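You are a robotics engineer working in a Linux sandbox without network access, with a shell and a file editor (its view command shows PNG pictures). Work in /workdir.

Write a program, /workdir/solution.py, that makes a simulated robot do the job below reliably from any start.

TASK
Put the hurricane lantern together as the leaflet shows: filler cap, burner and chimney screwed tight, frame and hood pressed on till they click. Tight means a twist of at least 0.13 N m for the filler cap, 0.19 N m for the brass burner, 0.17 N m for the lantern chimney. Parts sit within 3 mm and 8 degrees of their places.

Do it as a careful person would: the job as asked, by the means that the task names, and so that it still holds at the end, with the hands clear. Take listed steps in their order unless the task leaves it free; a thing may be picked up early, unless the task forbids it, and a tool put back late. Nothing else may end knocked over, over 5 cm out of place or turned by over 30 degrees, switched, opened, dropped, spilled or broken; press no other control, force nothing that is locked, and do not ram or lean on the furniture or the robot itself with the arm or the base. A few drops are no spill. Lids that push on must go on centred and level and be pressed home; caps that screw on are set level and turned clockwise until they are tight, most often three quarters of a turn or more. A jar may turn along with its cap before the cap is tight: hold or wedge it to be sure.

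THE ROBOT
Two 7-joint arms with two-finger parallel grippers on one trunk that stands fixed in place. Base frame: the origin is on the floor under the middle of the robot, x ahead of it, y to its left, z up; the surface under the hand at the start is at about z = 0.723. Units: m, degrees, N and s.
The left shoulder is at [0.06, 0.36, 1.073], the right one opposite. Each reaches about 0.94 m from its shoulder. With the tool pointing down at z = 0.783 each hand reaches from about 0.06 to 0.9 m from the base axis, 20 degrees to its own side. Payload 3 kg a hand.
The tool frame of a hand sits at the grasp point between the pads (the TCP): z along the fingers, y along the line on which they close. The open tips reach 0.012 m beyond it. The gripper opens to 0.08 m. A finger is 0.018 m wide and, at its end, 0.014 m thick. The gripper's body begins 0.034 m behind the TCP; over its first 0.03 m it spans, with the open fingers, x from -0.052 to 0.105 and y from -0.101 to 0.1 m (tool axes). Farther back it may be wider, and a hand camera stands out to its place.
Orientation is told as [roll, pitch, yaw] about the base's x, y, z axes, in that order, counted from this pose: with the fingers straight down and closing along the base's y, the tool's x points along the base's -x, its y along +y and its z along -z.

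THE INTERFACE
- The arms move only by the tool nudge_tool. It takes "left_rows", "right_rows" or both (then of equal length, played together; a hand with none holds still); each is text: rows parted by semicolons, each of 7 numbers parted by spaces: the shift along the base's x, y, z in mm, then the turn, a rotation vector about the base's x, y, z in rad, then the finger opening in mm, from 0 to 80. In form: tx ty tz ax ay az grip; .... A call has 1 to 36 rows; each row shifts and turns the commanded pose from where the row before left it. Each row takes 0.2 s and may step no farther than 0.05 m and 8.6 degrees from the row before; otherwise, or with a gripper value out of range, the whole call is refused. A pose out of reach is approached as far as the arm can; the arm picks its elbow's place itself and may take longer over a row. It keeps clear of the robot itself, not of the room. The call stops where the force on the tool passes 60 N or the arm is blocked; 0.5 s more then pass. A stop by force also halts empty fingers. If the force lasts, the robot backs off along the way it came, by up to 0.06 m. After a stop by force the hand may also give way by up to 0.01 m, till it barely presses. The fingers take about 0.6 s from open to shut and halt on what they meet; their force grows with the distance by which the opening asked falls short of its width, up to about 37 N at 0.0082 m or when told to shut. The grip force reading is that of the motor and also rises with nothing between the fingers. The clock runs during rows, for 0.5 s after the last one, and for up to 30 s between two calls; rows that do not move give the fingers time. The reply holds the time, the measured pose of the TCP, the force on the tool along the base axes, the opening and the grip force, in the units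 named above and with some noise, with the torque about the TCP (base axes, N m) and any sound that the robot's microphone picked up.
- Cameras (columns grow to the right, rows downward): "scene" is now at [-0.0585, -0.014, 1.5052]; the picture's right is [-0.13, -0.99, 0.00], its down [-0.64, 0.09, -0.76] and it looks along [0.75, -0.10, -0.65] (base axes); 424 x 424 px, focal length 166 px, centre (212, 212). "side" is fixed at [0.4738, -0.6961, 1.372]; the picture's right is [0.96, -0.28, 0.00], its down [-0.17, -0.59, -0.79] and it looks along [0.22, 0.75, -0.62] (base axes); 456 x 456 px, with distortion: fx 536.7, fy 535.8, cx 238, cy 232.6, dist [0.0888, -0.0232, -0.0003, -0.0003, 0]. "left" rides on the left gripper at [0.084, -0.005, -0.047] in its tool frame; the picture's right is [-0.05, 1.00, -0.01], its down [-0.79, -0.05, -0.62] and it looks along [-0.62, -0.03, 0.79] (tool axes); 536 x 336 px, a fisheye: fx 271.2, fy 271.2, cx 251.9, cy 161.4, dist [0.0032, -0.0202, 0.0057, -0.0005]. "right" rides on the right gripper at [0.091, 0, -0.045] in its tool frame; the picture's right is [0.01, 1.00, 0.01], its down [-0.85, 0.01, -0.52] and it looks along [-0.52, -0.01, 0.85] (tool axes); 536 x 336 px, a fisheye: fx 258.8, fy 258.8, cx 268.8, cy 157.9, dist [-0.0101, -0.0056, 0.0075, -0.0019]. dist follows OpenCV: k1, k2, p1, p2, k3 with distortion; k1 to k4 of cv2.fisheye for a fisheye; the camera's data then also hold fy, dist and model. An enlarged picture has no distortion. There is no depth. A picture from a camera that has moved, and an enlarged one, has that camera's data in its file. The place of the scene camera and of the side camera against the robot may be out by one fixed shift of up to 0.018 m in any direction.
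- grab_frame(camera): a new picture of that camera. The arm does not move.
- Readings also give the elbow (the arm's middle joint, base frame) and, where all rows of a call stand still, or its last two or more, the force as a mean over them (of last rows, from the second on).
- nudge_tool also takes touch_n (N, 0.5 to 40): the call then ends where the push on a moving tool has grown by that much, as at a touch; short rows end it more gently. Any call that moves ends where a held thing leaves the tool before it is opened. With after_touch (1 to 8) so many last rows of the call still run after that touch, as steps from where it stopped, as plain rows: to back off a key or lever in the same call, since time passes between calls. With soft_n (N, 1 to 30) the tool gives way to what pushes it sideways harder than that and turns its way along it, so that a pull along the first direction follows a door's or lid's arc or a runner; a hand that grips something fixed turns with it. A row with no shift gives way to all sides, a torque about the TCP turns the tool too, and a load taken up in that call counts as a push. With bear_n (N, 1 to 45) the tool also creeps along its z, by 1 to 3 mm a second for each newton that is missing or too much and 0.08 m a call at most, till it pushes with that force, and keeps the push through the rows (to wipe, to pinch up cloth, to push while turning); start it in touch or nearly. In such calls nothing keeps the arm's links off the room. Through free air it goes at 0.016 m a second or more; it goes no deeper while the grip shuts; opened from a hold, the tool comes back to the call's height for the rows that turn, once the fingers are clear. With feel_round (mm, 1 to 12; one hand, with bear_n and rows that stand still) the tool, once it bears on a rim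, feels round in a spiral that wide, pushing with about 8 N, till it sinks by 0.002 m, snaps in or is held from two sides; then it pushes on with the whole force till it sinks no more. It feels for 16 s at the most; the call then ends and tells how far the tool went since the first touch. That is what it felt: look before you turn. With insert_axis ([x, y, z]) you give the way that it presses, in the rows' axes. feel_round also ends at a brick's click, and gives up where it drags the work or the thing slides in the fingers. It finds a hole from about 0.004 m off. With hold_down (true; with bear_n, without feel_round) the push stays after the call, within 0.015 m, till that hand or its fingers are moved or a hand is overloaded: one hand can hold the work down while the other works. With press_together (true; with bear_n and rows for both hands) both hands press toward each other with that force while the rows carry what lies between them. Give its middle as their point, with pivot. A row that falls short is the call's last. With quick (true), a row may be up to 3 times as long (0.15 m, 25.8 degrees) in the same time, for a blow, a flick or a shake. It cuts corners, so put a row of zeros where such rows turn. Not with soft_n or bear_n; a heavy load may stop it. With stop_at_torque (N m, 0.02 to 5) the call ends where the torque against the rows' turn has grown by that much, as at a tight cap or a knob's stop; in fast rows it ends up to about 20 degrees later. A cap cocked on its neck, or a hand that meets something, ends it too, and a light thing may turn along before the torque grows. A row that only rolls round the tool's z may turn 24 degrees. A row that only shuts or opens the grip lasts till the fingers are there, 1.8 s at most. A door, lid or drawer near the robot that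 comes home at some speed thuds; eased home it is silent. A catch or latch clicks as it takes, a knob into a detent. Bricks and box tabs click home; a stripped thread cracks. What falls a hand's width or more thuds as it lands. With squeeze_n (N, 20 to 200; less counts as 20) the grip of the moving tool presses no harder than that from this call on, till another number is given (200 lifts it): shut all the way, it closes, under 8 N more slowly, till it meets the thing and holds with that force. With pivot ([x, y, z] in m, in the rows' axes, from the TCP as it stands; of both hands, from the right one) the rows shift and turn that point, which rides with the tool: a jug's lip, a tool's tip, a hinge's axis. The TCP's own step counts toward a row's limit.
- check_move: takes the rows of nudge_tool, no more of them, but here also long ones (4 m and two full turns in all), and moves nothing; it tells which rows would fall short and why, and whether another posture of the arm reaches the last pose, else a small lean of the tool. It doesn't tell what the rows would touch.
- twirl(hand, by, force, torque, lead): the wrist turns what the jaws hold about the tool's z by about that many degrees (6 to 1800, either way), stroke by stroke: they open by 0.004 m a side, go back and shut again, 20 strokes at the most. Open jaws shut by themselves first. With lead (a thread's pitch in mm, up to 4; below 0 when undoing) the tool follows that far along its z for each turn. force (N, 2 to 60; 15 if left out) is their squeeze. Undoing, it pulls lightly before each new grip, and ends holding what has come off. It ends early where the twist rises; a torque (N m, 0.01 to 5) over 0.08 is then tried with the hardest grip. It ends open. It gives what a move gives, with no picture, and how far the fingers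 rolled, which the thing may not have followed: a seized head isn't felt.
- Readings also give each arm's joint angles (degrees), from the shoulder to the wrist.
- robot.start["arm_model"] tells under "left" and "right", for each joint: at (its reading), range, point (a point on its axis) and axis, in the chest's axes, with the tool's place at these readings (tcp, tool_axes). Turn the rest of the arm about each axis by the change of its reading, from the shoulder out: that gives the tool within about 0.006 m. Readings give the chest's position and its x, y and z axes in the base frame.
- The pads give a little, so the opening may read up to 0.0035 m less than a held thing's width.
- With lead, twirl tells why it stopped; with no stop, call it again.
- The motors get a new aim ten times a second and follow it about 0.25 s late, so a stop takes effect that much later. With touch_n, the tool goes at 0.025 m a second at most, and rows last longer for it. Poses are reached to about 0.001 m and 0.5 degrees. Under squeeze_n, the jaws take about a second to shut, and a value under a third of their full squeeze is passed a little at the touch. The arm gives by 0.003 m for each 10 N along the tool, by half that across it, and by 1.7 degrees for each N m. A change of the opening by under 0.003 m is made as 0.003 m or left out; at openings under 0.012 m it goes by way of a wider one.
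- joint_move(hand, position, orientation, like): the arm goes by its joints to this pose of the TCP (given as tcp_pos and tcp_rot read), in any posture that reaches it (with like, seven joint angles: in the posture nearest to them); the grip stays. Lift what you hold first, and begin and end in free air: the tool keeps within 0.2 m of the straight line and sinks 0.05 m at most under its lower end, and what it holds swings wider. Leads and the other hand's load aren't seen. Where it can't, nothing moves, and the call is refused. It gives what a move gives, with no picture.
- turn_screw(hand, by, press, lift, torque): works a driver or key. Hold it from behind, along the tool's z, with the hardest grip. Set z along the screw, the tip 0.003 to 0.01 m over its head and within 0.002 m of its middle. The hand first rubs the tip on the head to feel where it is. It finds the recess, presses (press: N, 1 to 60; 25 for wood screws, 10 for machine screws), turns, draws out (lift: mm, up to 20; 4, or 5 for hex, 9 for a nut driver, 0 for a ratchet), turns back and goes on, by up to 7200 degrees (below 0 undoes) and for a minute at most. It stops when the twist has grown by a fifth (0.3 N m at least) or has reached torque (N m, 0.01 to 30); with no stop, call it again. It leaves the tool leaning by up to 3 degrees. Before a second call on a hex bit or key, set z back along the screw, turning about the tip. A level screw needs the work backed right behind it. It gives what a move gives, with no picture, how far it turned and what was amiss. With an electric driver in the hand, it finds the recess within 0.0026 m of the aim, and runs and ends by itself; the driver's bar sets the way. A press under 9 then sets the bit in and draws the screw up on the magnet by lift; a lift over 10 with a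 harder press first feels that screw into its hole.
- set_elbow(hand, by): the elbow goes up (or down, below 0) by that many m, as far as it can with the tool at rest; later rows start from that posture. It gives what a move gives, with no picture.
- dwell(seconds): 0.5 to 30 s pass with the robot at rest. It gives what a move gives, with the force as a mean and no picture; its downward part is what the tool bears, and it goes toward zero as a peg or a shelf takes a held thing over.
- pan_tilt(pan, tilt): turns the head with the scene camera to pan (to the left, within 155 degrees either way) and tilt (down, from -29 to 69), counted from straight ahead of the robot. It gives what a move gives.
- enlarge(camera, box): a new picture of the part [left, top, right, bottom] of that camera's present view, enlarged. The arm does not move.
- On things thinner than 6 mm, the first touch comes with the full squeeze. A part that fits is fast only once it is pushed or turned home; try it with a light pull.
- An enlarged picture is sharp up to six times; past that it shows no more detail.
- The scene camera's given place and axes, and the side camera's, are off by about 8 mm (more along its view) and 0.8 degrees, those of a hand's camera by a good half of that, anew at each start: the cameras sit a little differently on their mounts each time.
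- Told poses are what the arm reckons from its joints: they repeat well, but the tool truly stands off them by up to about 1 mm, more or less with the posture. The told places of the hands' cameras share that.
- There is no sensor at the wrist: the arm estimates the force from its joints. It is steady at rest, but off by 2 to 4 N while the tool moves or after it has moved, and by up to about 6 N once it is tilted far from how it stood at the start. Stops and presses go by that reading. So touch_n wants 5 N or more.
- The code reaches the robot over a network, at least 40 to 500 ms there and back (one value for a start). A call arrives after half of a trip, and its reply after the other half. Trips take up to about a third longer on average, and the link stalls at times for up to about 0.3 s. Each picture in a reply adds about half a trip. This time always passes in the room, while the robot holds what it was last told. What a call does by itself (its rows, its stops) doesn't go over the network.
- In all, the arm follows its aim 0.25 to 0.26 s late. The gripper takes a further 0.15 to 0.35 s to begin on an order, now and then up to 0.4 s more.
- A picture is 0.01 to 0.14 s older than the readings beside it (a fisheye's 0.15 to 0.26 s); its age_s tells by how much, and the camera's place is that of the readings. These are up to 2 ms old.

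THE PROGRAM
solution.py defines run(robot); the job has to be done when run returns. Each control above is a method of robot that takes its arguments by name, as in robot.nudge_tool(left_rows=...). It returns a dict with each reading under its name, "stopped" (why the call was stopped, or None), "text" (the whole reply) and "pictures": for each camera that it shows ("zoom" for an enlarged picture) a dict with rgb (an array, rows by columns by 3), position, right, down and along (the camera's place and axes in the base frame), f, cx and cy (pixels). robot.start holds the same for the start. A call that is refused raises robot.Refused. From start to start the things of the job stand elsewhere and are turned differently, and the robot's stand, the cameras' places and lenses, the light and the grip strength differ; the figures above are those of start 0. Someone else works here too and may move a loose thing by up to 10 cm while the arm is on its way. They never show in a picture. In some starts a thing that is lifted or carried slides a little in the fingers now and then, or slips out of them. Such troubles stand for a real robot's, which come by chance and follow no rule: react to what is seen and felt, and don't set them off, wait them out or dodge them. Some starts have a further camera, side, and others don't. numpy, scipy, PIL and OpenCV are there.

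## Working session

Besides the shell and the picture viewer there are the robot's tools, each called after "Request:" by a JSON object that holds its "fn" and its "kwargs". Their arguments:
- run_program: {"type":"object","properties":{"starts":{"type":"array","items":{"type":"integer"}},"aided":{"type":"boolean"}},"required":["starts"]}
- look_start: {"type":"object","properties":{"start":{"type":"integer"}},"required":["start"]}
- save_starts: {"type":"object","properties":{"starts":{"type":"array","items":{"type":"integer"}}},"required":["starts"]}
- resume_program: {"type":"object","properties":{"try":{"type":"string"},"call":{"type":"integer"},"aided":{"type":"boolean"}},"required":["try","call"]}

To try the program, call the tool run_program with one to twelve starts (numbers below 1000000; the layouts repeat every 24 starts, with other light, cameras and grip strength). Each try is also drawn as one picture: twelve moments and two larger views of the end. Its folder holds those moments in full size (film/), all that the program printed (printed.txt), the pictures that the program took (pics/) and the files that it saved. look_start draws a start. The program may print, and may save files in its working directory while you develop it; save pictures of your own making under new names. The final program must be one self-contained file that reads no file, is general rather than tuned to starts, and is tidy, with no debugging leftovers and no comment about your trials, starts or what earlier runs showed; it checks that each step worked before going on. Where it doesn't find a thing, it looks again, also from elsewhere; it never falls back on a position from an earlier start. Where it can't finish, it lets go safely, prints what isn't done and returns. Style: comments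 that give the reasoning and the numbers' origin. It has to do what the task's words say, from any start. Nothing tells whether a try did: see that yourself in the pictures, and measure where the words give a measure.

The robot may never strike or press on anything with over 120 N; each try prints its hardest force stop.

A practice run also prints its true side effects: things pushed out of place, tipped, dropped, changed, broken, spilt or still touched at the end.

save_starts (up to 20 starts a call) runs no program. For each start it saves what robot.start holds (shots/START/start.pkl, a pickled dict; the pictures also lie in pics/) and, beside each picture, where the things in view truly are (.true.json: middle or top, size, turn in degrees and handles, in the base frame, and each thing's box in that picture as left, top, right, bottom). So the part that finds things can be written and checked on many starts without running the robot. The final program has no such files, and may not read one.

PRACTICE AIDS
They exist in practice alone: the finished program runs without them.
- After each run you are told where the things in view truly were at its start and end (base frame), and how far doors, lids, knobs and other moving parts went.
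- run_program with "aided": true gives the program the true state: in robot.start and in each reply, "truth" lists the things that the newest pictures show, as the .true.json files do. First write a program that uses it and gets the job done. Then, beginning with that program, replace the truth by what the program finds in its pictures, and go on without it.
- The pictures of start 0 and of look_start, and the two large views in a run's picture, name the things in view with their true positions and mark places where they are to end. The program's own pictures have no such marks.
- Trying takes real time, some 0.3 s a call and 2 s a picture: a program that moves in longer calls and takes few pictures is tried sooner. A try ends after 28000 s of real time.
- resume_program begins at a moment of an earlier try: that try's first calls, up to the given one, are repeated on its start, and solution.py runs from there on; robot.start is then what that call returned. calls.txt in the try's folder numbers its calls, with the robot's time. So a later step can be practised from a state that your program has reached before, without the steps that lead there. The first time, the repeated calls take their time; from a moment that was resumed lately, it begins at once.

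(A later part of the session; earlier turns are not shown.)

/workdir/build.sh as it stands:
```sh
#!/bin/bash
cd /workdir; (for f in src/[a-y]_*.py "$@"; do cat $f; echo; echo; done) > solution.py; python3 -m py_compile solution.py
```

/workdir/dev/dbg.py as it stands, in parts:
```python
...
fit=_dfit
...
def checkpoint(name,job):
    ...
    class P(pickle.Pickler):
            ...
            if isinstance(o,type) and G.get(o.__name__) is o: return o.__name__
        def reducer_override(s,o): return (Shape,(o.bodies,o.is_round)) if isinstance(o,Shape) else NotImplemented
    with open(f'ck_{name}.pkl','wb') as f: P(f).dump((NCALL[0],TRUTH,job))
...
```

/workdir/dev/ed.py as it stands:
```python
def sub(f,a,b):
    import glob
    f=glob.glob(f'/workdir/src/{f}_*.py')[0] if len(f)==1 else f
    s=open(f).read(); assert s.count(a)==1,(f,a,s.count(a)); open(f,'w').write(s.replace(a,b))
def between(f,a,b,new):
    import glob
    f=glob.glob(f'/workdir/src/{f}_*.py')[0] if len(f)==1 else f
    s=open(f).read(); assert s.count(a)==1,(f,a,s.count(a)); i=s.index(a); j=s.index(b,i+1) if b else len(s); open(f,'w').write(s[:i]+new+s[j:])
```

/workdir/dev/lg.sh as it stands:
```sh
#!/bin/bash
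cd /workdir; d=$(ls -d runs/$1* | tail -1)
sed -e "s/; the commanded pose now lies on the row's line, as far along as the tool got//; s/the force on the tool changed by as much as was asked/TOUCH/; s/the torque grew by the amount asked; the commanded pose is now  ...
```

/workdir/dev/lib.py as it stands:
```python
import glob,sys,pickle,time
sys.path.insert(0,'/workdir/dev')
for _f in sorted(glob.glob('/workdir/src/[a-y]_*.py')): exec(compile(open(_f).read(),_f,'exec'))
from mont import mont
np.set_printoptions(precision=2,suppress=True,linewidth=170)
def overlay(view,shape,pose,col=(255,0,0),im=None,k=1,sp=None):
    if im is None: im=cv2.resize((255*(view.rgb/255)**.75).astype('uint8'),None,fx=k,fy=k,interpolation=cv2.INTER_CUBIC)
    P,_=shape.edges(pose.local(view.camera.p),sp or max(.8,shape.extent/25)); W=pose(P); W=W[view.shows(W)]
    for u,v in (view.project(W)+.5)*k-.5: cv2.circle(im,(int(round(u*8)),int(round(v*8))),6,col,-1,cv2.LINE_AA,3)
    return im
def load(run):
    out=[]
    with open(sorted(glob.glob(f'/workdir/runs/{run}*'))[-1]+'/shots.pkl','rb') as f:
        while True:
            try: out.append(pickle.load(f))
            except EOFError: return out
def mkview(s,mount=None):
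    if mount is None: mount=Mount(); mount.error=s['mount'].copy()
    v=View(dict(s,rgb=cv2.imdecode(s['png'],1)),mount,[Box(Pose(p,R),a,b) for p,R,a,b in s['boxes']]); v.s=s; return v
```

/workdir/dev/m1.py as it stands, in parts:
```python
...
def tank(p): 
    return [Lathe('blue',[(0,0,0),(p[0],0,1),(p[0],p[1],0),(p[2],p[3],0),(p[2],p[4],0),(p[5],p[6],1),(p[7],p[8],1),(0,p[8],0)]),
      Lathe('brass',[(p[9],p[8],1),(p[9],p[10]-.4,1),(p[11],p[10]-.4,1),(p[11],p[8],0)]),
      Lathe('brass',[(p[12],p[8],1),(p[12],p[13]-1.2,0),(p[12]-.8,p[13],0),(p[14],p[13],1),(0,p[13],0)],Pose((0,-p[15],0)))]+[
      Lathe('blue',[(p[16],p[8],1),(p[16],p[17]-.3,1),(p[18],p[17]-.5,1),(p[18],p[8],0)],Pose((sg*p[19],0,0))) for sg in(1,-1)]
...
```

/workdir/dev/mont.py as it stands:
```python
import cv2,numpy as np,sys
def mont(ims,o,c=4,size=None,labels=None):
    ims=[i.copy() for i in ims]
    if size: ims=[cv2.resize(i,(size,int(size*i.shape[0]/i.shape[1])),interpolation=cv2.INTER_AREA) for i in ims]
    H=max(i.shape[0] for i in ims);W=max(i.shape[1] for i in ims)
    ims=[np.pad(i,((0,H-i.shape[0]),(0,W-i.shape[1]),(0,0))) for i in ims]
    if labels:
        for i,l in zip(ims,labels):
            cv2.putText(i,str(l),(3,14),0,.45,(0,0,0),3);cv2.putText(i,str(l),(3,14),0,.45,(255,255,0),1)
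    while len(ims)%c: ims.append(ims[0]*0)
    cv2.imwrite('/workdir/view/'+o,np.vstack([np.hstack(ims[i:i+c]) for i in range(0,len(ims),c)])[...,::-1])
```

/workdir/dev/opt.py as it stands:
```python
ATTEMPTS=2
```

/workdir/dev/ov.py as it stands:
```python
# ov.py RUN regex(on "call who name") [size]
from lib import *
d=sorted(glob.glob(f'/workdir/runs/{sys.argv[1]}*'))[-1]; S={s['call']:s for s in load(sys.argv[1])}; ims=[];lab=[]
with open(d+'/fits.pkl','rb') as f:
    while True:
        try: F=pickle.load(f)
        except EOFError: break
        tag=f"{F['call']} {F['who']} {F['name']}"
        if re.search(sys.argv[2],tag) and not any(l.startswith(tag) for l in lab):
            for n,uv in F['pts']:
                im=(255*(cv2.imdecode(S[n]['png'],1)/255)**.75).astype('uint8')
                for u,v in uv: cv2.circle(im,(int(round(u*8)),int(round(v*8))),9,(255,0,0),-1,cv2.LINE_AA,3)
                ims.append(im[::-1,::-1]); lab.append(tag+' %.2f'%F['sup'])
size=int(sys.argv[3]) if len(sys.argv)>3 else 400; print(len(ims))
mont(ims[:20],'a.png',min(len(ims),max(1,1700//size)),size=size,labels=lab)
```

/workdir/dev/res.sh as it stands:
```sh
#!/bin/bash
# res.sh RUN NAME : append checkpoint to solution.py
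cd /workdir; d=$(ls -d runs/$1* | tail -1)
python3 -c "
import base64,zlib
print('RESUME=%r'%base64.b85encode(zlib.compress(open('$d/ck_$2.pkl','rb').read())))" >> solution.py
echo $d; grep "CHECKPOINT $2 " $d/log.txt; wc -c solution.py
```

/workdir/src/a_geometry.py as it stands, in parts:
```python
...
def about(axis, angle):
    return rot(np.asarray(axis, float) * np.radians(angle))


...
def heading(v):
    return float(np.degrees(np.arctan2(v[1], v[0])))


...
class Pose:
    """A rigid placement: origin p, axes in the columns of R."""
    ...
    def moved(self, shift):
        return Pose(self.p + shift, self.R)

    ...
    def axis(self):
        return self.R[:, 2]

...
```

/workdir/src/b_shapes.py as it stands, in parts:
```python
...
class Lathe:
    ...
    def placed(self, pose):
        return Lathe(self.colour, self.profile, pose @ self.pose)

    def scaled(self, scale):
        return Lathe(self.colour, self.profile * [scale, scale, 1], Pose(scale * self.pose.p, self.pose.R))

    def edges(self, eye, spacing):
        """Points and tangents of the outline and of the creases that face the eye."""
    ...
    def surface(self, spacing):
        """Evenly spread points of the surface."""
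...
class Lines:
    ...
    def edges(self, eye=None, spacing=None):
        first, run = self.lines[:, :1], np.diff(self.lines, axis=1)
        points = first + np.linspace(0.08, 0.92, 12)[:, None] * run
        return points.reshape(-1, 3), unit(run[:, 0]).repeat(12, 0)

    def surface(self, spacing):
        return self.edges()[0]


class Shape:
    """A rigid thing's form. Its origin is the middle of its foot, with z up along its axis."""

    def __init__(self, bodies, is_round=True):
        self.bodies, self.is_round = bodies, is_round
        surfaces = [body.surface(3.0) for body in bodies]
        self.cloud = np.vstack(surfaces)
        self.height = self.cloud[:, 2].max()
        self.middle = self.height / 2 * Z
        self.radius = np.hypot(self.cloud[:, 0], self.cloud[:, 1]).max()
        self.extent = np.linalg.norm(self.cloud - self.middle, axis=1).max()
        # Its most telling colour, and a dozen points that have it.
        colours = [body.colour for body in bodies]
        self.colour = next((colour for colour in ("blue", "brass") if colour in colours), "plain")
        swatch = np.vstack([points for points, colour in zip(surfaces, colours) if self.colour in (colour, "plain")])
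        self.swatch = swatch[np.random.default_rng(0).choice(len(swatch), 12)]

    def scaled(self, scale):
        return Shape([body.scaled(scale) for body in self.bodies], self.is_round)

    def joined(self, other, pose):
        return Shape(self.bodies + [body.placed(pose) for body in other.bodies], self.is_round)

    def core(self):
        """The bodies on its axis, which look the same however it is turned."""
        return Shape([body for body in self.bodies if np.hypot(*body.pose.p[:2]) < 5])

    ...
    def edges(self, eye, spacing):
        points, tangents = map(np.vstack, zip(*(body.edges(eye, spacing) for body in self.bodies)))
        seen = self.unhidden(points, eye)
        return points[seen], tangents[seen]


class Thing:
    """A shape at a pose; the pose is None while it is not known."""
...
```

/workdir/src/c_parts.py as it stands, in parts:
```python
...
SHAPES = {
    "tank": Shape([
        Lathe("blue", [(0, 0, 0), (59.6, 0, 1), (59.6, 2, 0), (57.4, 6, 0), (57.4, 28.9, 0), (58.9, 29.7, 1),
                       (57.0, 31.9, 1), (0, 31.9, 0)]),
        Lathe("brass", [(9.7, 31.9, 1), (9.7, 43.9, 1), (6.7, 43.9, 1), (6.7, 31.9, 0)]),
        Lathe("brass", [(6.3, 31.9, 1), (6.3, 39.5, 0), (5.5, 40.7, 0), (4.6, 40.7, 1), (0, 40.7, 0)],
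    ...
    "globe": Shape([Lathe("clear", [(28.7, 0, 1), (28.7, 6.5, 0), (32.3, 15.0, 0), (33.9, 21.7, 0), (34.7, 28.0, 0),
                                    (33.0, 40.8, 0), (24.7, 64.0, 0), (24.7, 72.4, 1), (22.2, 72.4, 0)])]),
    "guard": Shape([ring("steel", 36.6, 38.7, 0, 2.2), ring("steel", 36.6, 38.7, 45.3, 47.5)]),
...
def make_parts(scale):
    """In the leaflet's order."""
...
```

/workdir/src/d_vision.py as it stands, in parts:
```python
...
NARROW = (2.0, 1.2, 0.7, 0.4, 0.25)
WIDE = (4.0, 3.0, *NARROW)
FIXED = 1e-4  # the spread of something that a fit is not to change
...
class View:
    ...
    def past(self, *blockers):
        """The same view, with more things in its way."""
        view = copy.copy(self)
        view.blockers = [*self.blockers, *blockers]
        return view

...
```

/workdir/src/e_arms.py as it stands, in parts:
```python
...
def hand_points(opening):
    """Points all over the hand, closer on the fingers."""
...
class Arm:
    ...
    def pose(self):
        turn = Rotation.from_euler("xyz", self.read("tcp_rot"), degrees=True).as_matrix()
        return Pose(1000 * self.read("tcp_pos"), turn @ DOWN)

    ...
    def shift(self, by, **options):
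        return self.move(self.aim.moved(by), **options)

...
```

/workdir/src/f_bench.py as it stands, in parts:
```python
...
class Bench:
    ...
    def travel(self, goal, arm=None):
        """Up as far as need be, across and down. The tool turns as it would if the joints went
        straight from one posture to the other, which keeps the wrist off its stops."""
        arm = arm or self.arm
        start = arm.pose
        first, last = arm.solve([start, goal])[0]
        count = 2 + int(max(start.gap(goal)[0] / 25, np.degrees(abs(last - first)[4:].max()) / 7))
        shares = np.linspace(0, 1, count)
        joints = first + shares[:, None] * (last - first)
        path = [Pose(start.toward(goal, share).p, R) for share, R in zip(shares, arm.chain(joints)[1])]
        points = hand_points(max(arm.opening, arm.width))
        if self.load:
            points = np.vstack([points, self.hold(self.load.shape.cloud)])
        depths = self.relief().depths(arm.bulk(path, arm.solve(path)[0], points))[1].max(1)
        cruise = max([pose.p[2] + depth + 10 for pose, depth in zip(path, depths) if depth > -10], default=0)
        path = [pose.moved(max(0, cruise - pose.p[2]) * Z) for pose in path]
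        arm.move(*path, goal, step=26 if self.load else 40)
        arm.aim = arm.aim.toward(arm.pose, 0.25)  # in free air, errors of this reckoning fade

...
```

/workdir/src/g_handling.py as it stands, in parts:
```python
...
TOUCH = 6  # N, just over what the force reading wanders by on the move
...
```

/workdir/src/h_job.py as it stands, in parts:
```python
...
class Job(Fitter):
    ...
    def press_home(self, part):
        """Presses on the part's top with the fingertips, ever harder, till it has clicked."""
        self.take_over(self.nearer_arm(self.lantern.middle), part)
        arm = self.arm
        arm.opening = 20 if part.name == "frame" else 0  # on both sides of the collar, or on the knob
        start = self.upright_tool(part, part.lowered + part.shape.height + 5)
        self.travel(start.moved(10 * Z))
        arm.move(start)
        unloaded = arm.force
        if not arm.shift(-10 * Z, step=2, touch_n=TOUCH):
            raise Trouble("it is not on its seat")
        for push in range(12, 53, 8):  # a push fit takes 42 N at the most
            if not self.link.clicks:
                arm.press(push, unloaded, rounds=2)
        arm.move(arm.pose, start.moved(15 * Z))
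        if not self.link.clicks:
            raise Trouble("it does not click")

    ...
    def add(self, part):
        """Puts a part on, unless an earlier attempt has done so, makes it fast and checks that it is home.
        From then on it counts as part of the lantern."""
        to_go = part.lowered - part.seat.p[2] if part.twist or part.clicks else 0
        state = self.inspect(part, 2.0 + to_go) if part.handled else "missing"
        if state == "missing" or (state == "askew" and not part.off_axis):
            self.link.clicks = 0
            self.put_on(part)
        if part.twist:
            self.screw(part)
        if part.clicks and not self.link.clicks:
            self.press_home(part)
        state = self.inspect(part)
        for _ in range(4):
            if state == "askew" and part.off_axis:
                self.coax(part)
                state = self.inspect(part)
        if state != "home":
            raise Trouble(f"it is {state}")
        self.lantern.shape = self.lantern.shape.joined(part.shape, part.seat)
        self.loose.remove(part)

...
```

View /workdir/view/a.png

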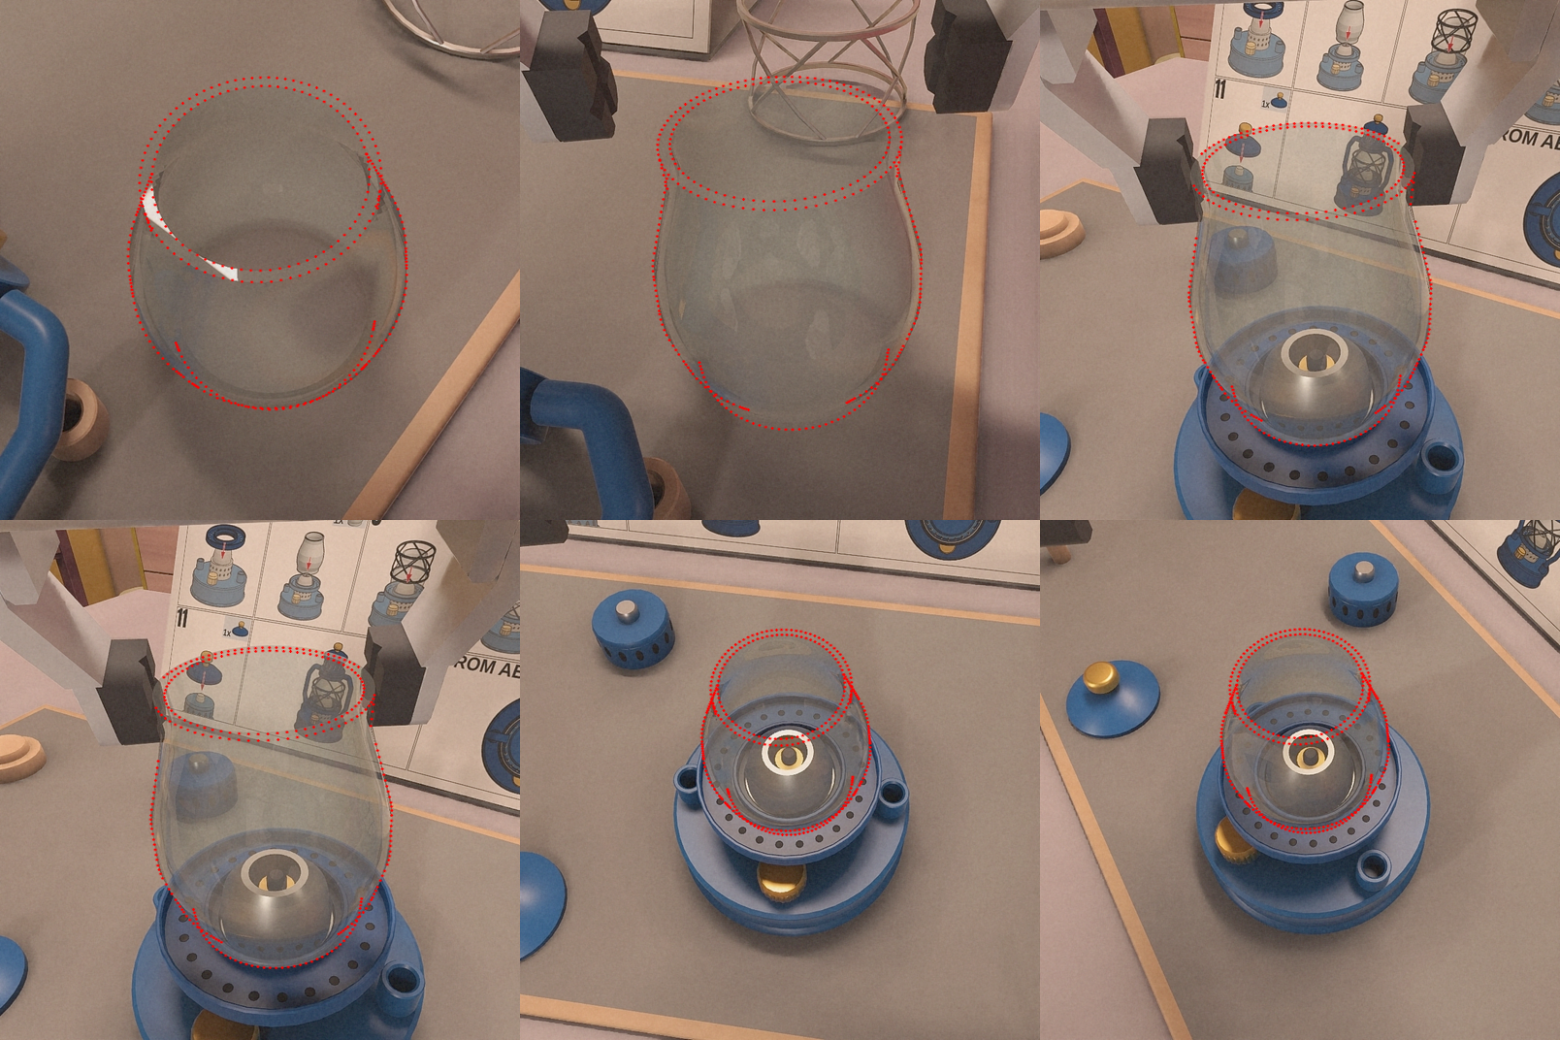

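```bash
cd /workdir/dev; python3 - <<'E'
from ed import *
sub('c','(24.7, 72.4, 1), (22.2, 72.4, 0)','(24.7, 72.4, 1), (22.2, 72.4, 1)')
E
cat > g3.py <<'E'
from lib import *
def tp(s): t=s['truth']['globe']; return Pose([1000*t['centre'][0],1000*t['centre'][1],1000*t['foot_top_z'][0]])
S={s['call']:s for s in load('021')}
sh=SHAPES['globe'].scaled(1.041); rng=np.random.default_rng(0)
for cs in ([324,326],[352,354]):
    V=[mkview(S[c]) for c in cs]; T=tp(S[cs[0]])
    for bl in (WIDE,NARROW,NARROW[1:]):
      for k in range(4):
        g=T.moved(rng.normal(size=3)*bl[0]/2); F=fit(sh,V,g,blurs=bl,tilt=3); print(cs,bl[0],g.p-T.p,F.pose.p-T.p,'%.1f %.2f'%(F.pose.tilt,F.support))
E
python3 g3.py
```

```text
[324, 326] 4.0 [ 0.25 -0.26  1.28] [ 0.38  0.36 -1.08] 0.2 0.45
[324, 326] 4.0 [ 0.21 -1.07  0.72] [ 0.38  0.36 -1.08] 0.2 0.45
[324, 326] 4.0 [ 2.61  1.89 -1.41] [ 0.38  0.36 -1.08] 0.2 0.45
[324, 326] 4.0 [-2.53 -1.25  0.08] [ 0.38  0.36 -1.08] 0.2 0.45
[324, 326] 2.0 [-2.33 -0.22 -1.25] [ 0.38  0.36 -1.08] 0.2 0.45
[324, 326] 2.0 [-0.73 -0.54 -0.32] [ 0.38  0.36 -1.08] 0.2 0.45
[324, 326] 2.0 [ 0.41  1.04 -0.13] [ 0.38  0.36 -1.08] 0.2 0.45
[324, 326] 2.0 [ 1.37 -0.67  0.35] [ 0.38  0.36 -1.08] 0.2 0.45
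[324, 326] 1.2 [ 0.54  0.06 -0.45] [ 0.39  0.36 -1.09] 0.2 0.45
[324, 326] 1.2 [-0.55 -0.27  0.13] [ 0.38  0.36 -1.08] 0.2 0.45
[324, 326] 1.2 [-0.61 -0.13 -0.1 ] [ 0.38  0.36 -1.08] 0.2 0.45
[324, 326] 1.2 [0.32 0.13 0.21] [ 0.38  0.36 -1.08] 0.2 0.45
[352, 354] 4.0 [-1.31 -0.26  1.57] [ 0.09 -0.35 -0.75] 0.1 0.42
[352, 354] 4.0 [ 2.99 -2.52  3.03] [ 0.1  -0.35 -0.75] 0.1 0.42
[352, 354] 4.0 [2.69 1.56 0.53] [ 0.1  -0.35 -0.75] 0.1 0.42
[352, 354] 4.0 [-0.63  2.92  3.92] [ 0.1  -0.35 -0.75] 0.1 0.42
[352, 354] 2.0 [1.8  1.32 0.36] [ 0.09 -0.35 -0.75] 0.1 0.42
[352, 354] 2.0 [-1.21 -0.    0.66] [ 0.09 -0.35 -0.75] 0.1 0.42
[352, 354] 2.0 [-1.29  0.4   0.43] [ 0.09 -0.35 -0.75] 0.1 0.42
[352, 354] 2.0 [ 0.7  -1.18 -0.66] [ 0.09 -0.35 -0.75] 0.1 0.42
[352, 354] 1.2 [-0.26 -0.7   1.04] [ 0.09 -0.35 -0.75] 0.1 0.42
[352, 354] 1.2 [-0.3   0.2  -0.16] [ 0.08 -0.35 -0.75] 0.1 0.42
[352, 354] 1.2 [0.95 0.79 0.38] [ 0.09 -0.35 -0.75] 0.1 0.42
[352, 354] 1.2 [-1.32  0.03  0.41] [ 0.09 -0.35 -0.75] 0.1 0.42
```

```bash
cd /workdir/dev; python3 - <<'E'
from ed import *
sub('f','points = hand_points(max(arm.opening, arm.width))','''points = np.vstack([hand_points(opening) for opening in np.linspace(arm.width, arm.opening, 3)])''')
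E
cd ..; ./build.sh dev/dbg.py dev/opt.py; dev/res.sh 021 guard
```

```text
runs/021_start8
CHECKPOINT guard call 355
96816 solution.py
```

Request:
{"fn": "resume_program", "kwargs": {"try": "021_start8", "call": 355, "aided": true}}

```text
start 8: the program ran to its end; ended at 1003 s after 89 calls; force stops 0; side effects: none; picture: runs/023_start8/film.png
truly, at the start (base frame, m): lantern tank middle [0.785, 0.066, 0.745], turned -98.0 degrees; wick holder middle [0.722, 0.437, 0.748], turned 42.0 degrees; burner cone middle [0.753, -0.04, 0.746], turned 141.0 degrees; globe plate middle [0.829, 0.359, 0.737], turned -120.0 degrees; glass globe middle [0.705, -0.198, 0.758], turned -87.0 degrees; wire guard middle [0.86, -0.188, 0.745], turned 152.0 degrees; filler cap middle [0.718, 0.279, 0.728], turned -151.0 degrees; brass burner middle [0.574, 0.077, 0.73], turned 46.0 degrees; lantern frame middle [0.614, -0.118, 0.737], turned 92.0 degrees; lantern chimney middle [0.847, 0.191, 0.737], turned 136.0 degrees; lantern hood middle [0.668, 0.222, 0.736], turned -68.0 degrees; grey felt board middle [0.753, 0.088, 0.737], turned -96.0 degrees; yellow baby t-shirt middle [0.737, -0.388, 0.75], its own corners (two of the hem, then the upper outer ends) [[0.702, -0.405, 0.725], [0.693, -0.34, 0.72], [0.702, -0.325, 0.719], [0.797, -0.444, 0.719]], the middle of its top edge [0.729, -0.352, 0.752], 21% lying open
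truly, at the end (base frame, m): lantern tank middle [0.721, 0.077, 0.745], turned -92.0 degrees; wick holder middle [0.721, 0.077, 0.776], turned -50.0 degrees; burner cone middle [0.722, 0.077, 0.78], turned 125.0 degrees; globe plate middle [0.722, 0.077, 0.785], turned -137.0 degrees; glass globe middle [0.721, 0.077, 0.821], turned -71.0 degrees; wire guard middle [0.722, 0.076, 0.808], turned 170.0 degrees; filler cap middle [0.679, 0.079, 0.762], turned -125.0 degrees; brass burner middle [0.721, 0.077, 0.77], turned 141.0 degrees; lantern frame middle [0.721, 0.077, 0.816], turned 88.0 degrees; lantern chimney middle [0.847, 0.191, 0.737], turned 136.0 degrees; lantern hood middle [0.668, 0.222, 0.736], turned -68.0 degrees; yellow baby t-shirt middle [0.737, -0.388, 0.75], its own corners (two of the hem, then the upper outer ends) [[0.702, -0.405, 0.725], [0.693, -0.34, 0.72], [0.702, -0.325, 0.719], [0.797, -0.444, 0.719]], the middle of its top edge [0.729, -0.352, 0.752], 21% lying open; pink washing basket middle [0.732, -0.383, 0.746], turned -96.0 degrees
frame: it is not on its seat
frame: it is not on its seat
Not put on: frame, chimney, hood
calls 444 223s
```

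```bash
cd /workdir; dev/lg.sh 023 | sed -n '/coax/,$p' | cut -c1-170 | head -70
```

```text
(no output)
```

```bash
cd /workdir; dev/lg.sh 023 | sed -n '18,75p' | cut -c1-170
```

```text
 #365 pick t803/1.1 r [840.7 -154.2 776.3] [0. -10.4 30.] F[0.9 -1.4 1.3] Mz-0.04 w19.8 
 #366 pick t805/1.8 r [840.7 -154.3 776.5] [-0.1 -10.3 30.] F[1. -1.3 1.6] Mz-0.04 w2.8 
 #367 pick t807/2.8 r [840.6 -154.2 796.5] [0. -10.4 30.] F[0.1 -1.2 -0.9] Mz0.05 w2.8 
 fit check_hold guard [859.4 -186.4 739.4] d [-0.4 2. -0.8] tilt 1.6 sup 0.59 err[-0.3 -0. 1.3] t2
 fit check_hold guard [859.5 -186.3 739.2] d [-0.3 2.1 -1.1] tilt 1.7 sup 0.59 err[-0.2 0. 1.] t2
>> insert guard (20s)
 #369 travel t813/4.8 r [694.7 106.2 925.4] [-1.5 -10.3 43.] F[-0.4 -1.1 0.7] Mz-0.03 w2.8 
 fit check_hold guard [720.7 79. 868.3] d [-0.4 1.2 -1.] tilt 1.5 sup 0.55 err[0. -0.6 1.2] t2
 fit check_hold guard [720.8 79. 868.2] d [-0.3 1.2 -1.1] tilt 1.5 sup 0.55 err[0.2 -0.5 1.1] t2
 fit lower tank [720.6 77.2 720.1] d [-0.3 -0.4 -0.] tilt 0.0 yaw -92.0 sup 0.45 err[-0.4 -0.8 -0.9] t0
 #372 lower t816/1.7 r [693.9 106.2 916.4] [-2.6 -10.2 43.2] F[-0.6 -1.1 0.3] Mz0.01 w2.8 
 #373 lower t822/4.7 r [694.3 106.3 872.2] [-3. -9.9 43.2] F[1.7 -1. 0.] Mz0.06 w2.8 
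 #374 ease t824/4.2 r [694.5 106.6 871.4] [-3. -9.9 43.2] F[0.3 -0.6 0.8] Mz0.0 w18.6 
 #375 release t826/1.6 r [694.1 106.8 897.1] [-3. -9.9 43.2] F[0.7 -1.9 -0.8] Mz-0.02 w18.6 
>> inspect guard (39s)
 #376 travel t830/2.1 r [691.2 69. 970.7] [-0.2 -0.2 8.7] F[0.9 -0.4 -0.4] Mz0.05 w80.0 
 #378 travel t834/2.0 r [708.5 50. 971.2] [0. 0.1 58.3] F[-0.2 -1. 0.1] Mz-0.06 w80.0 
 fit measure_lantern tank [721.9 76.8 721.4] d [1.3 -0.4 1.3] tilt 0.0 yaw -92.5 sup 0.41 err[-0.1 -0.2 0.4] t0
 fit inspect guard [722.8 77.2 782.4] d [0.9 0.4 -0.7] tilt 0.1 sup 0.67 err[0.7 0.2 0.3] t0
 fit inspect guard [722.8 77.2 782.4] d [0.9 0.4 -5.7] tilt 0.1 sup 0.67 err[0.7 0.2 0.3] t0
 fit inspect guard [722.8 77.2 782.4] d [0.9 0.4 -12.7] tilt 0.1 sup 0.67 err[0.7 0.2 0.3] t0
<< inspect guard high home off [0.9 0.4 -0.7] tilt 0.1 T:tank [722, 77, 745] y-92 t0 z[721, 769] | T:guard [722, 77, 808] y170 t0 z[782, 833]
 #380 assemble t837/1.2 {seconds: 0.5} 
CHECKPOINT frame call 380
>> plan frame (47s)
<< plan right lean 50
>> locate frame (47s)
 #381 travel t841/2.1 r [595.7 -121.4 896.4] [0.1 -0.2 -1.3] F[0.1 -0.5 0.7] Mz0.01 w80.0 
 #383 travel t845/2.0 r [604.8 -133.9 896.5] [0. -0.2 48.5] F[-0.5 -0.3 -0.6] Mz-0.06 w80.0 
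 fit locate frame [556.6 -120.1 717.3] d [0.5 -0. -0.8] tilt 71.0 yaw 91.6 sup 0.67 err[-0.2 -0.5 25.4] t71
>> plan frame (54s)
<< plan right lean 50
>> pick frame (54s)
 #385 travel t849/2.0 r [677.2 -116.1 804.3] [-0.1 21.2 1.5] F[-1.3 -0.2 -0.6] Mz-0.05 w53.0 
 fit pick frame [556.1 -120.2 717.3] d [-0.5 -0.1 0.] tilt 70.9 yaw 91.8 sup 0.66 err[-0.7 -0.5 25.5] t71
 #387 pick t852/1.0 r [677.2 -116.2 804.4] [-0.1 21.2 1.5] F[-1.1 -0.1 -0.6] Mz-0.05 w53.0 
 #388 pick t855/1.9 r [677.2 -116.3 761.6] [0. 20.7 1.5] F[-1.8 0.9 0.] Mz0.11 w53.0 
 #389 pick t857/3.4 r [677.2 -116.2 761.8] [0. 20.7 1.5] F[-1.9 0.9 -0.1] Mz0.12 w38.4 
 #390 pick t860/2.9 r [677.2 -116.1 781.5] [0. 20.7 1.5] F[-0.4 0.4 -1.2] Mz0.07 w38.4 
 fit check_hold frame [556.1 -119.8 737.] d [-0. -0.5 0.] tilt 70.7 yaw 91.9 sup 0.68 err[-0.8 0.1 25.2] t71
 fit check_hold frame [556.1 -119.8 737.] d [-0. -0.5 0.] tilt 70.6 yaw 91.9 sup 0.68 err[-0.8 0.1 25.1] t71
>> insert frame (67s)
 #392 travel t867/6.8 r [719.9 77. 909.6] [0.4 -49.7 -2.9] F[1.7 -2.7 -0.7] Mz0.01 w38.4 
 fit check_hold frame [722. 76.7 780.1] d [0.8 -0.4 -0.4] tilt 0.5 yaw 87.4 sup 0.68 err[0.5 -0.1 -1.1] t0
 fit check_hold frame [722. 76.6 780.1] d [0.9 -0.4 -0.4] tilt 0.5 yaw 87.5 sup 0.68 err[0.5 -0.1 -1.1] t0
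 fit lower tank [722.1 77.1 720.7] d [0.2 0.3 -0.7] tilt 0.0 yaw -92.4 sup 0.34 err[0.1 0.1 -0.3] t0
 #395 lower t871/2.0 r [721. 77.1 900.7] [0.9 -49.1 -3.4] F[1.9 -2.4 -0.4] Mz0.22 w38.4 
 #396 lower t874/8.1 r [720.9 77.5 884.1] [0.8 -49.3 -3.2] F[1.2 -3.4 4.5] Mz0.06 w38.4 
 #397 ease t876/6.0 r [720.3 77.8 883.5] [0.6 -49.3 -3.1] F[2. -2.8 2.9] Mz0.02 w52.4 
 #398 release t878/3.8 r [720.6 77.7 908.6] [0.8 -49.3 -3.3] F[1.1 -2.2 0.4] Mz0.06 w52.4 
>> press_home frame (97s)
 #399 travel t885/3.8 r [448.7 -418.7 1010.2] [-0.1 -0.1 -0.1] F[1.9 0.4 -0.6] Mz-0.02 w52.4 
 #400 travel t890/2.9 l [697.7 108.8 996.5] [-0.1 0.1 -47.8] F[-0.9 0.2 -0.3] Mz0.09 w79.7 
 #402 travel t894/2.1 l [682.5 78.2 996.5] [-0.3 0.1 1.6] F[1. -0.1 -0.5] Mz-0.05 w79.7 
 fit measure_lantern tank [721.4 76.2 722.4] d [-0.6 -0.9 1.7] tilt 0.0 yaw -92.5 sup 0.38 err[0.4 -0.8 1.4] t0
 #404 travel t898/1.8 l [721.5 75.4 905.4] [0. 0.2 -2.6] F[-0.8 -1.1 0.7] Mz0.07 w20.5 
 #405 press_home t900/1.1 l [721.5 76. 895.4] [0. 0.2 -2.6] F[-1.3 0.1 0.1] Mz0.12 w20.5 
 #406 press_home t902/5.0 l [722.5 75.3 889.4] [0. 0. -2.6] F[-1.6 -0.1 5.7] Mz0.13 w20.5 
```

```bash
cd /workdir; dev/lg.sh 023 | sed -n '76,140p' | cut -c1-190 | grep -v travel; grep -n "#396\|#406" runs/023_start8/log.txt
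```

```text
!! TROUBLE press_home it is not on its seat T:frame [722, 77, 816] y87 t0 z[755, 877]
>> let_go (116s)
 #407 ease t904/7.7 l [722.6 75.4 889.8] [0. -0.1 -2.6] F[-1. 0.2 0.2] Mz0.07 w28.5 
 #408 let_go t906/3.4 l [722.3 75.5 919.5] [0. -0.2 -2.6] F[-0.8 -0.6 -0.6] Mz0.09 w28.5 
>> survey (127s)
 fit survey ? [721.9 76.4 722.9] d [-1.1 0.4 5.] tilt 0.0 sup 0.54 
 fit survey tank [721.6 76.5 723.2] d [-0.3 0.1 0.3] tilt 0.0 yaw 88.6 sup 0.30 err[0.6 -0.5 2.2] t0
>> find_parts (160s)
<< find_parts frame 1 t0/0 | chimney 1 t0/0 | hood 1 t1/0
>> inspect frame (175s)
 fit measure_lantern tank [721.4 76.7 721.6] d [-0.2 0.2 -1.6] tilt 0.0 yaw 87.5 sup 0.37 err[0.4 -0.3 0.6] t0
 fit inspect frame [721.5 77.5 754.9] d [0.2 0.7 0.1] tilt 0.4 yaw 87.5 sup 0.63 err[0.2 0.2 -1.3] t0
 fit inspect frame [721.5 77.5 754.9] d [0.2 0.7 -4.9] tilt 0.4 yaw 87.4 sup 0.63 err[0.2 0.2 -1.3] t0
 fit inspect frame [720.3 77. 759.] d [-1. 0.2 -7.9] tilt 0.6 yaw 87.4 sup 0.28 err[-0.1 0.2 2.7] t0
<< inspect frame high home off [0.2 0.7 0.1] tilt 0.4 T:tank [721, 77, 745] y-93 t0 z[721, 769] | T:frame [721, 77, 816] y88 t0 z[756, 877]
>> press_home frame (193s)
 fit measure_lantern tank [721.7 76.2 722.4] d [0.3 -0.5 0.8] tilt 0.0 yaw 87.7 sup 0.39 err[0.7 -0.8 1.4] t0
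 #440 press_home t990/0.9 l [721.5 76.5 894.8] [0.1 -0.2 -2.5] F[0.6 0.2 1.6] Mz0.11 w19.8 
 #441 press_home t992/4.1 l [722.7 76.3 889.4] [-0.1 -0.1 -2.5] F[-0.5 -0.1 5.8] Mz-0.04 w19.8 
!! TROUBLE press_home it is not on its seat T:frame [722, 77, 816] y88 t0 z[755, 877]
>> let_go (211s)
 #442 ease t994/6.5 l [722.6 76.5 889.7] [0. 0. -2.5] F[-0.7 -0.3 1.7] Mz-0.01 w27.6 
 #443 let_go t997/3.7 l [723. 76.4 919.3] [0. 0.1 -2.5] F[-0.9 0.8 -0.1] Mz-0.11 w27.6 
END 223s {dwell: 3, nudge_tool: 157, enlarge: 32}
65:  #396 lower t874/8.1 {'touch_n': 6} r [720.9 77.5 884.1] [ 0.8 -49.3 -3.2] F[ 1.2 -3.4 4.5] Mz0.06 w38.4 
75:  #406 press_home t902/5.0 {'touch_n': 6} l [722.5 75.3 889.4] [ 0. 0. -2.6] F[-1.6 -0.1 5.7] Mz0.13 w20.5 
```

```bash
cd /workdir/dev; cat > g4.py <<'E'
from lib import *
S={s['call']:s for s in load('023')}
parts=make_parts(1.0411); tank=parts[0]
def tp(s): t=s['truth']['tank']; return Pose([1000*t['centre'][0],1000*t['centre'][1],1000*t['foot_top_z'][0]],about(Z,t['yaw']))
def build(names):
    sh=tank.shape
    for p in parts[1:]:
        if p.name in names: sh=sh.joined(p.shape,p.seat)
    return sh
on=['cap','burner','wick','cone','plate','globe','guard']
for cs in ([377,379],[401,403],[394],[371]):
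    T=tp(S[cs[0]]); print(cs,S[cs[0]]['tag'])
    for use in (on,on[:5]+on[6:],on[:5],on[:1]):
        V=[mkview(S[c]).past(*[Thing(p.shape,T@p.seat) for p in parts if p.name in on+['frame']*(cs[0]>400) and p.name not in use]) for c in cs]
        t=time.time();F=fit(build(use),V,T,blurs=WIDE,tilt=FIXED,shift=10 if len(cs)>1 else .7); print('  ',len(use),F.pose.p-T.p,'%.1f %.2f %.1fs'%(heading(F.pose.R[:,0]),F.support,time.time()-t), 'flip %.2f'%fit(build(use),V,T@Pose(R=about(Z,180)),tilt=FIXED).support,'off %.2f'%fit(build(use),V,T.moved([15,15,0]),blurs=WIDE,tilt=FIXED,shift=.1).support)
E
python3 g4.py; python3 ov.py 023 "(379|403) measure|394 lower" 400
```

```text
[377, 379] look_from/look_round/measure_lantern
   7 [ 0.09 -0.11  0.39] -92.5 0.45 0.4s flip 0.45 off 0.10
   6 [ 0.1  -0.18  0.45] -92.6 0.47 0.4s flip 0.47 off 0.10
   5 [-0.09 -0.25  0.36] -92.5 0.42 0.3s flip 0.42 off 0.10
   1 [-0.31  0.02 -0.19] -92.2 0.52 0.2s flip 0.52 off 0.08
[401, 403] look_from/look_round/measure_lantern
   7 [ 0.42 -0.81  1.37] -92.5 0.38 0.4s flip 0.38 off 0.08
   6 [ 0.4  -0.82  1.52] -92.6 0.39 0.4s flip 0.39 off 0.08
   5 [ 0.27 -0.62  1.76] -92.5 0.43 0.4s flip 0.42 off 0.09
   1 [ 0.25 -0.46  1.61] -92.3 0.50 0.2s flip 0.50 off 0.07
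[394] lower/insert/put_on
   7 [ 0.07  0.13 -0.33] -92.5 0.34 0.2s flip 0.34 off 0.07
   6 [ 0.08 -0.01 -0.44] -91.9 0.35 0.2s flip 0.35 off 0.06
   5 [ 0.26 -0.13 -0.75] -91.9 0.35 0.2s flip 0.35 off 0.06
   1 [ 0.04  0.02 -1.01] -92.2 0.55 0.1s flip 0.56 off 0.08
[371] lower/insert/put_on
   7 [-0.55 -0.81 -0.69] -91.9 0.34 0.2s flip 0.34 off 0.09
   6 [-0.37 -0.81 -0.81] -92.1 0.34 0.2s flip 0.34 off 0.10
   5 [-0.23 -0.77 -0.85] -92.2 0.44 0.2s flip 0.46 off 0.10
   1 [ 0.1  -0.69 -0.59] -92.3 0.57 0.1s flip 0.57 off 0.10
5
```

View /workdir/view/a.png

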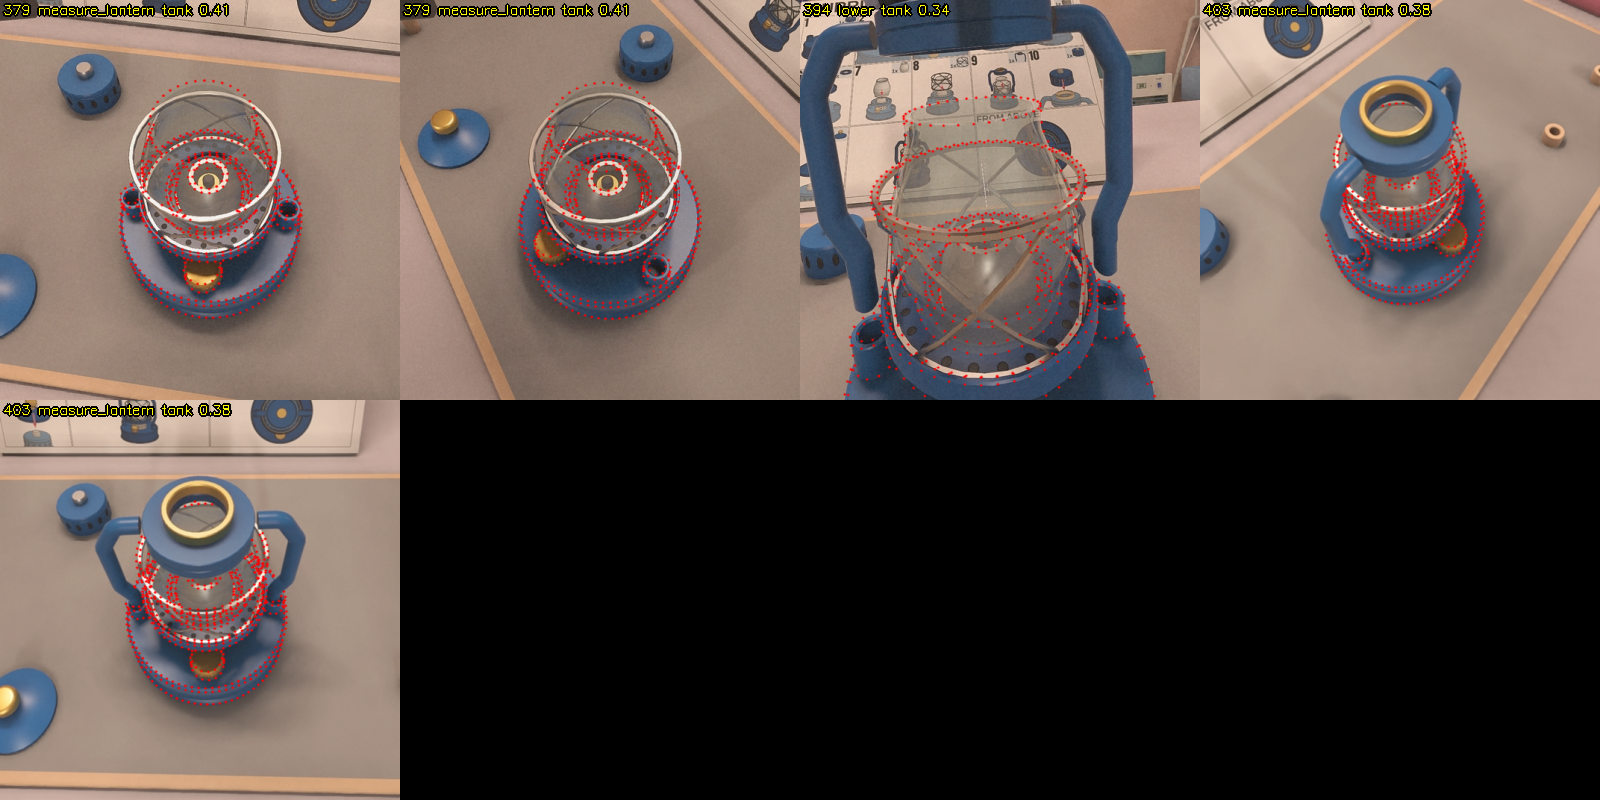

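```bash
cd /workdir/dev; python3 - <<'E'
from ed import *
between('b','''    """A rigid thing's form.''','''        self.height =''','''    """A rigid thing's form. Its origin is the middle of its foot, with z up along its axis.
    Riders sit on it with play: they take up room and hide its edges, but tell nothing of its pose."""

    def __init__(self, bodies, is_round=True, riders=()):
        self.bodies, self.is_round, self.riders = bodies, is_round, riders
        surfaces = [body.surface(3.0) for body in bodies]
        self.cloud = np.vstack(surfaces)
''')
between('b','    def joined','    def core','''    def joined(self, other, pose, firmly=True):
        added = [body.placed(pose) for body in other.bodies]
        return Shape(self.bodies + added, self.is_round, [*self.riders, *(() if firmly else added)])

''')
sub('b','''        points, tangents = map(np.vstack, zip(*(body.edges(eye, spacing) for body in self.bodies)))
''','''        edges = [body.edges(eye, spacing) for body in self.bodies if body not in self.riders]
        points, tangents = map(np.vstack, zip(*edges))
''')
sub('h','joined(part.shape, part.seat)','joined(part.shape, part.seat, firmly=part.twist or part.clicks)')
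sub('h','arm.shift(-10 * Z, step=2, touch_n=TOUCH)','arm.shift(-15 * Z, step=2, touch_n=TOUCH)')
sub('dbg.py','(o.bodies,o.is_round))','(o.bodies,o.is_round,o.riders))')
E
cd ..; ./build.sh dev/dbg.py dev/opt.py; dev/res.sh 021 guard
```

```text
runs/021_start8
CHECKPOINT guard call 355
97119 solution.py
```

Request:
{"fn": "resume_program", "kwargs": {"try": "021_start8", "call": 355, "aided": true}}

```text
start 8: the program ran to its end; ended at 1182 s after 178 calls; force stops 0; side effects: none; picture: runs/024_start8/film.png
truly, at the start (base frame, m): lantern tank middle [0.785, 0.066, 0.745], turned -98.0 degrees; wick holder middle [0.722, 0.437, 0.748], turned 42.0 degrees; burner cone middle [0.753, -0.04, 0.746], turned 141.0 degrees; globe plate middle [0.829, 0.359, 0.737], turned -120.0 degrees; glass globe middle [0.705, -0.198, 0.758], turned -87.0 degrees; wire guard middle [0.86, -0.188, 0.745], turned 152.0 degrees; filler cap middle [0.718, 0.279, 0.728], turned -151.0 degrees; brass burner middle [0.574, 0.077, 0.73], turned 46.0 degrees; lantern frame middle [0.614, -0.118, 0.737], turned 92.0 degrees; lantern chimney middle [0.847, 0.191, 0.737], turned 136.0 degrees; lantern hood middle [0.668, 0.222, 0.736], turned -68.0 degrees; grey felt board middle [0.753, 0.088, 0.737], turned -96.0 degrees; yellow baby t-shirt middle [0.737, -0.388, 0.75], its own corners (two of the hem, then the upper outer ends) [[0.702, -0.405, 0.725], [0.693, -0.34, 0.72], [0.702, -0.325, 0.719], [0.797, -0.444, 0.719]], the middle of its top edge [0.729, -0.352, 0.752], 21% lying open
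truly, at the end (base frame, m): lantern tank middle [0.718, 0.078, 0.745], turned -95.0 degrees; wick holder middle [0.718, 0.078, 0.776], turned -53.0 degrees; burner cone middle [0.718, 0.078, 0.78], turned 125.0 degrees; globe plate middle [0.719, 0.078, 0.785], turned -139.0 degrees; glass globe middle [0.718, 0.078, 0.821], turned -75.0 degrees; wire guard middle [0.719, 0.078, 0.808], turned 165.0 degrees; filler cap middle [0.676, 0.082, 0.762], turned -127.0 degrees; lantern frame middle [0.718, 0.078, 0.815], turned 85.0 degrees; lantern chimney middle [0.718, 0.078, 0.884], turned 84.0 degrees; lantern hood middle [0.718, 0.078, 0.908], turned -73.0 degrees; yellow baby t-shirt middle [0.737, -0.388, 0.75], its own corners (two of the hem, then the upper outer ends) [[0.702, -0.405, 0.725], [0.693, -0.34, 0.72], [0.702, -0.325, 0.719], [0.797, -0.444, 0.719]], the middle of its top edge [0.729, -0.352, 0.752], 21% lying open; pink washing basket middle [0.732, -0.383, 0.746], turned -96.0 degrees
The lantern is together.
calls 533 586s
```

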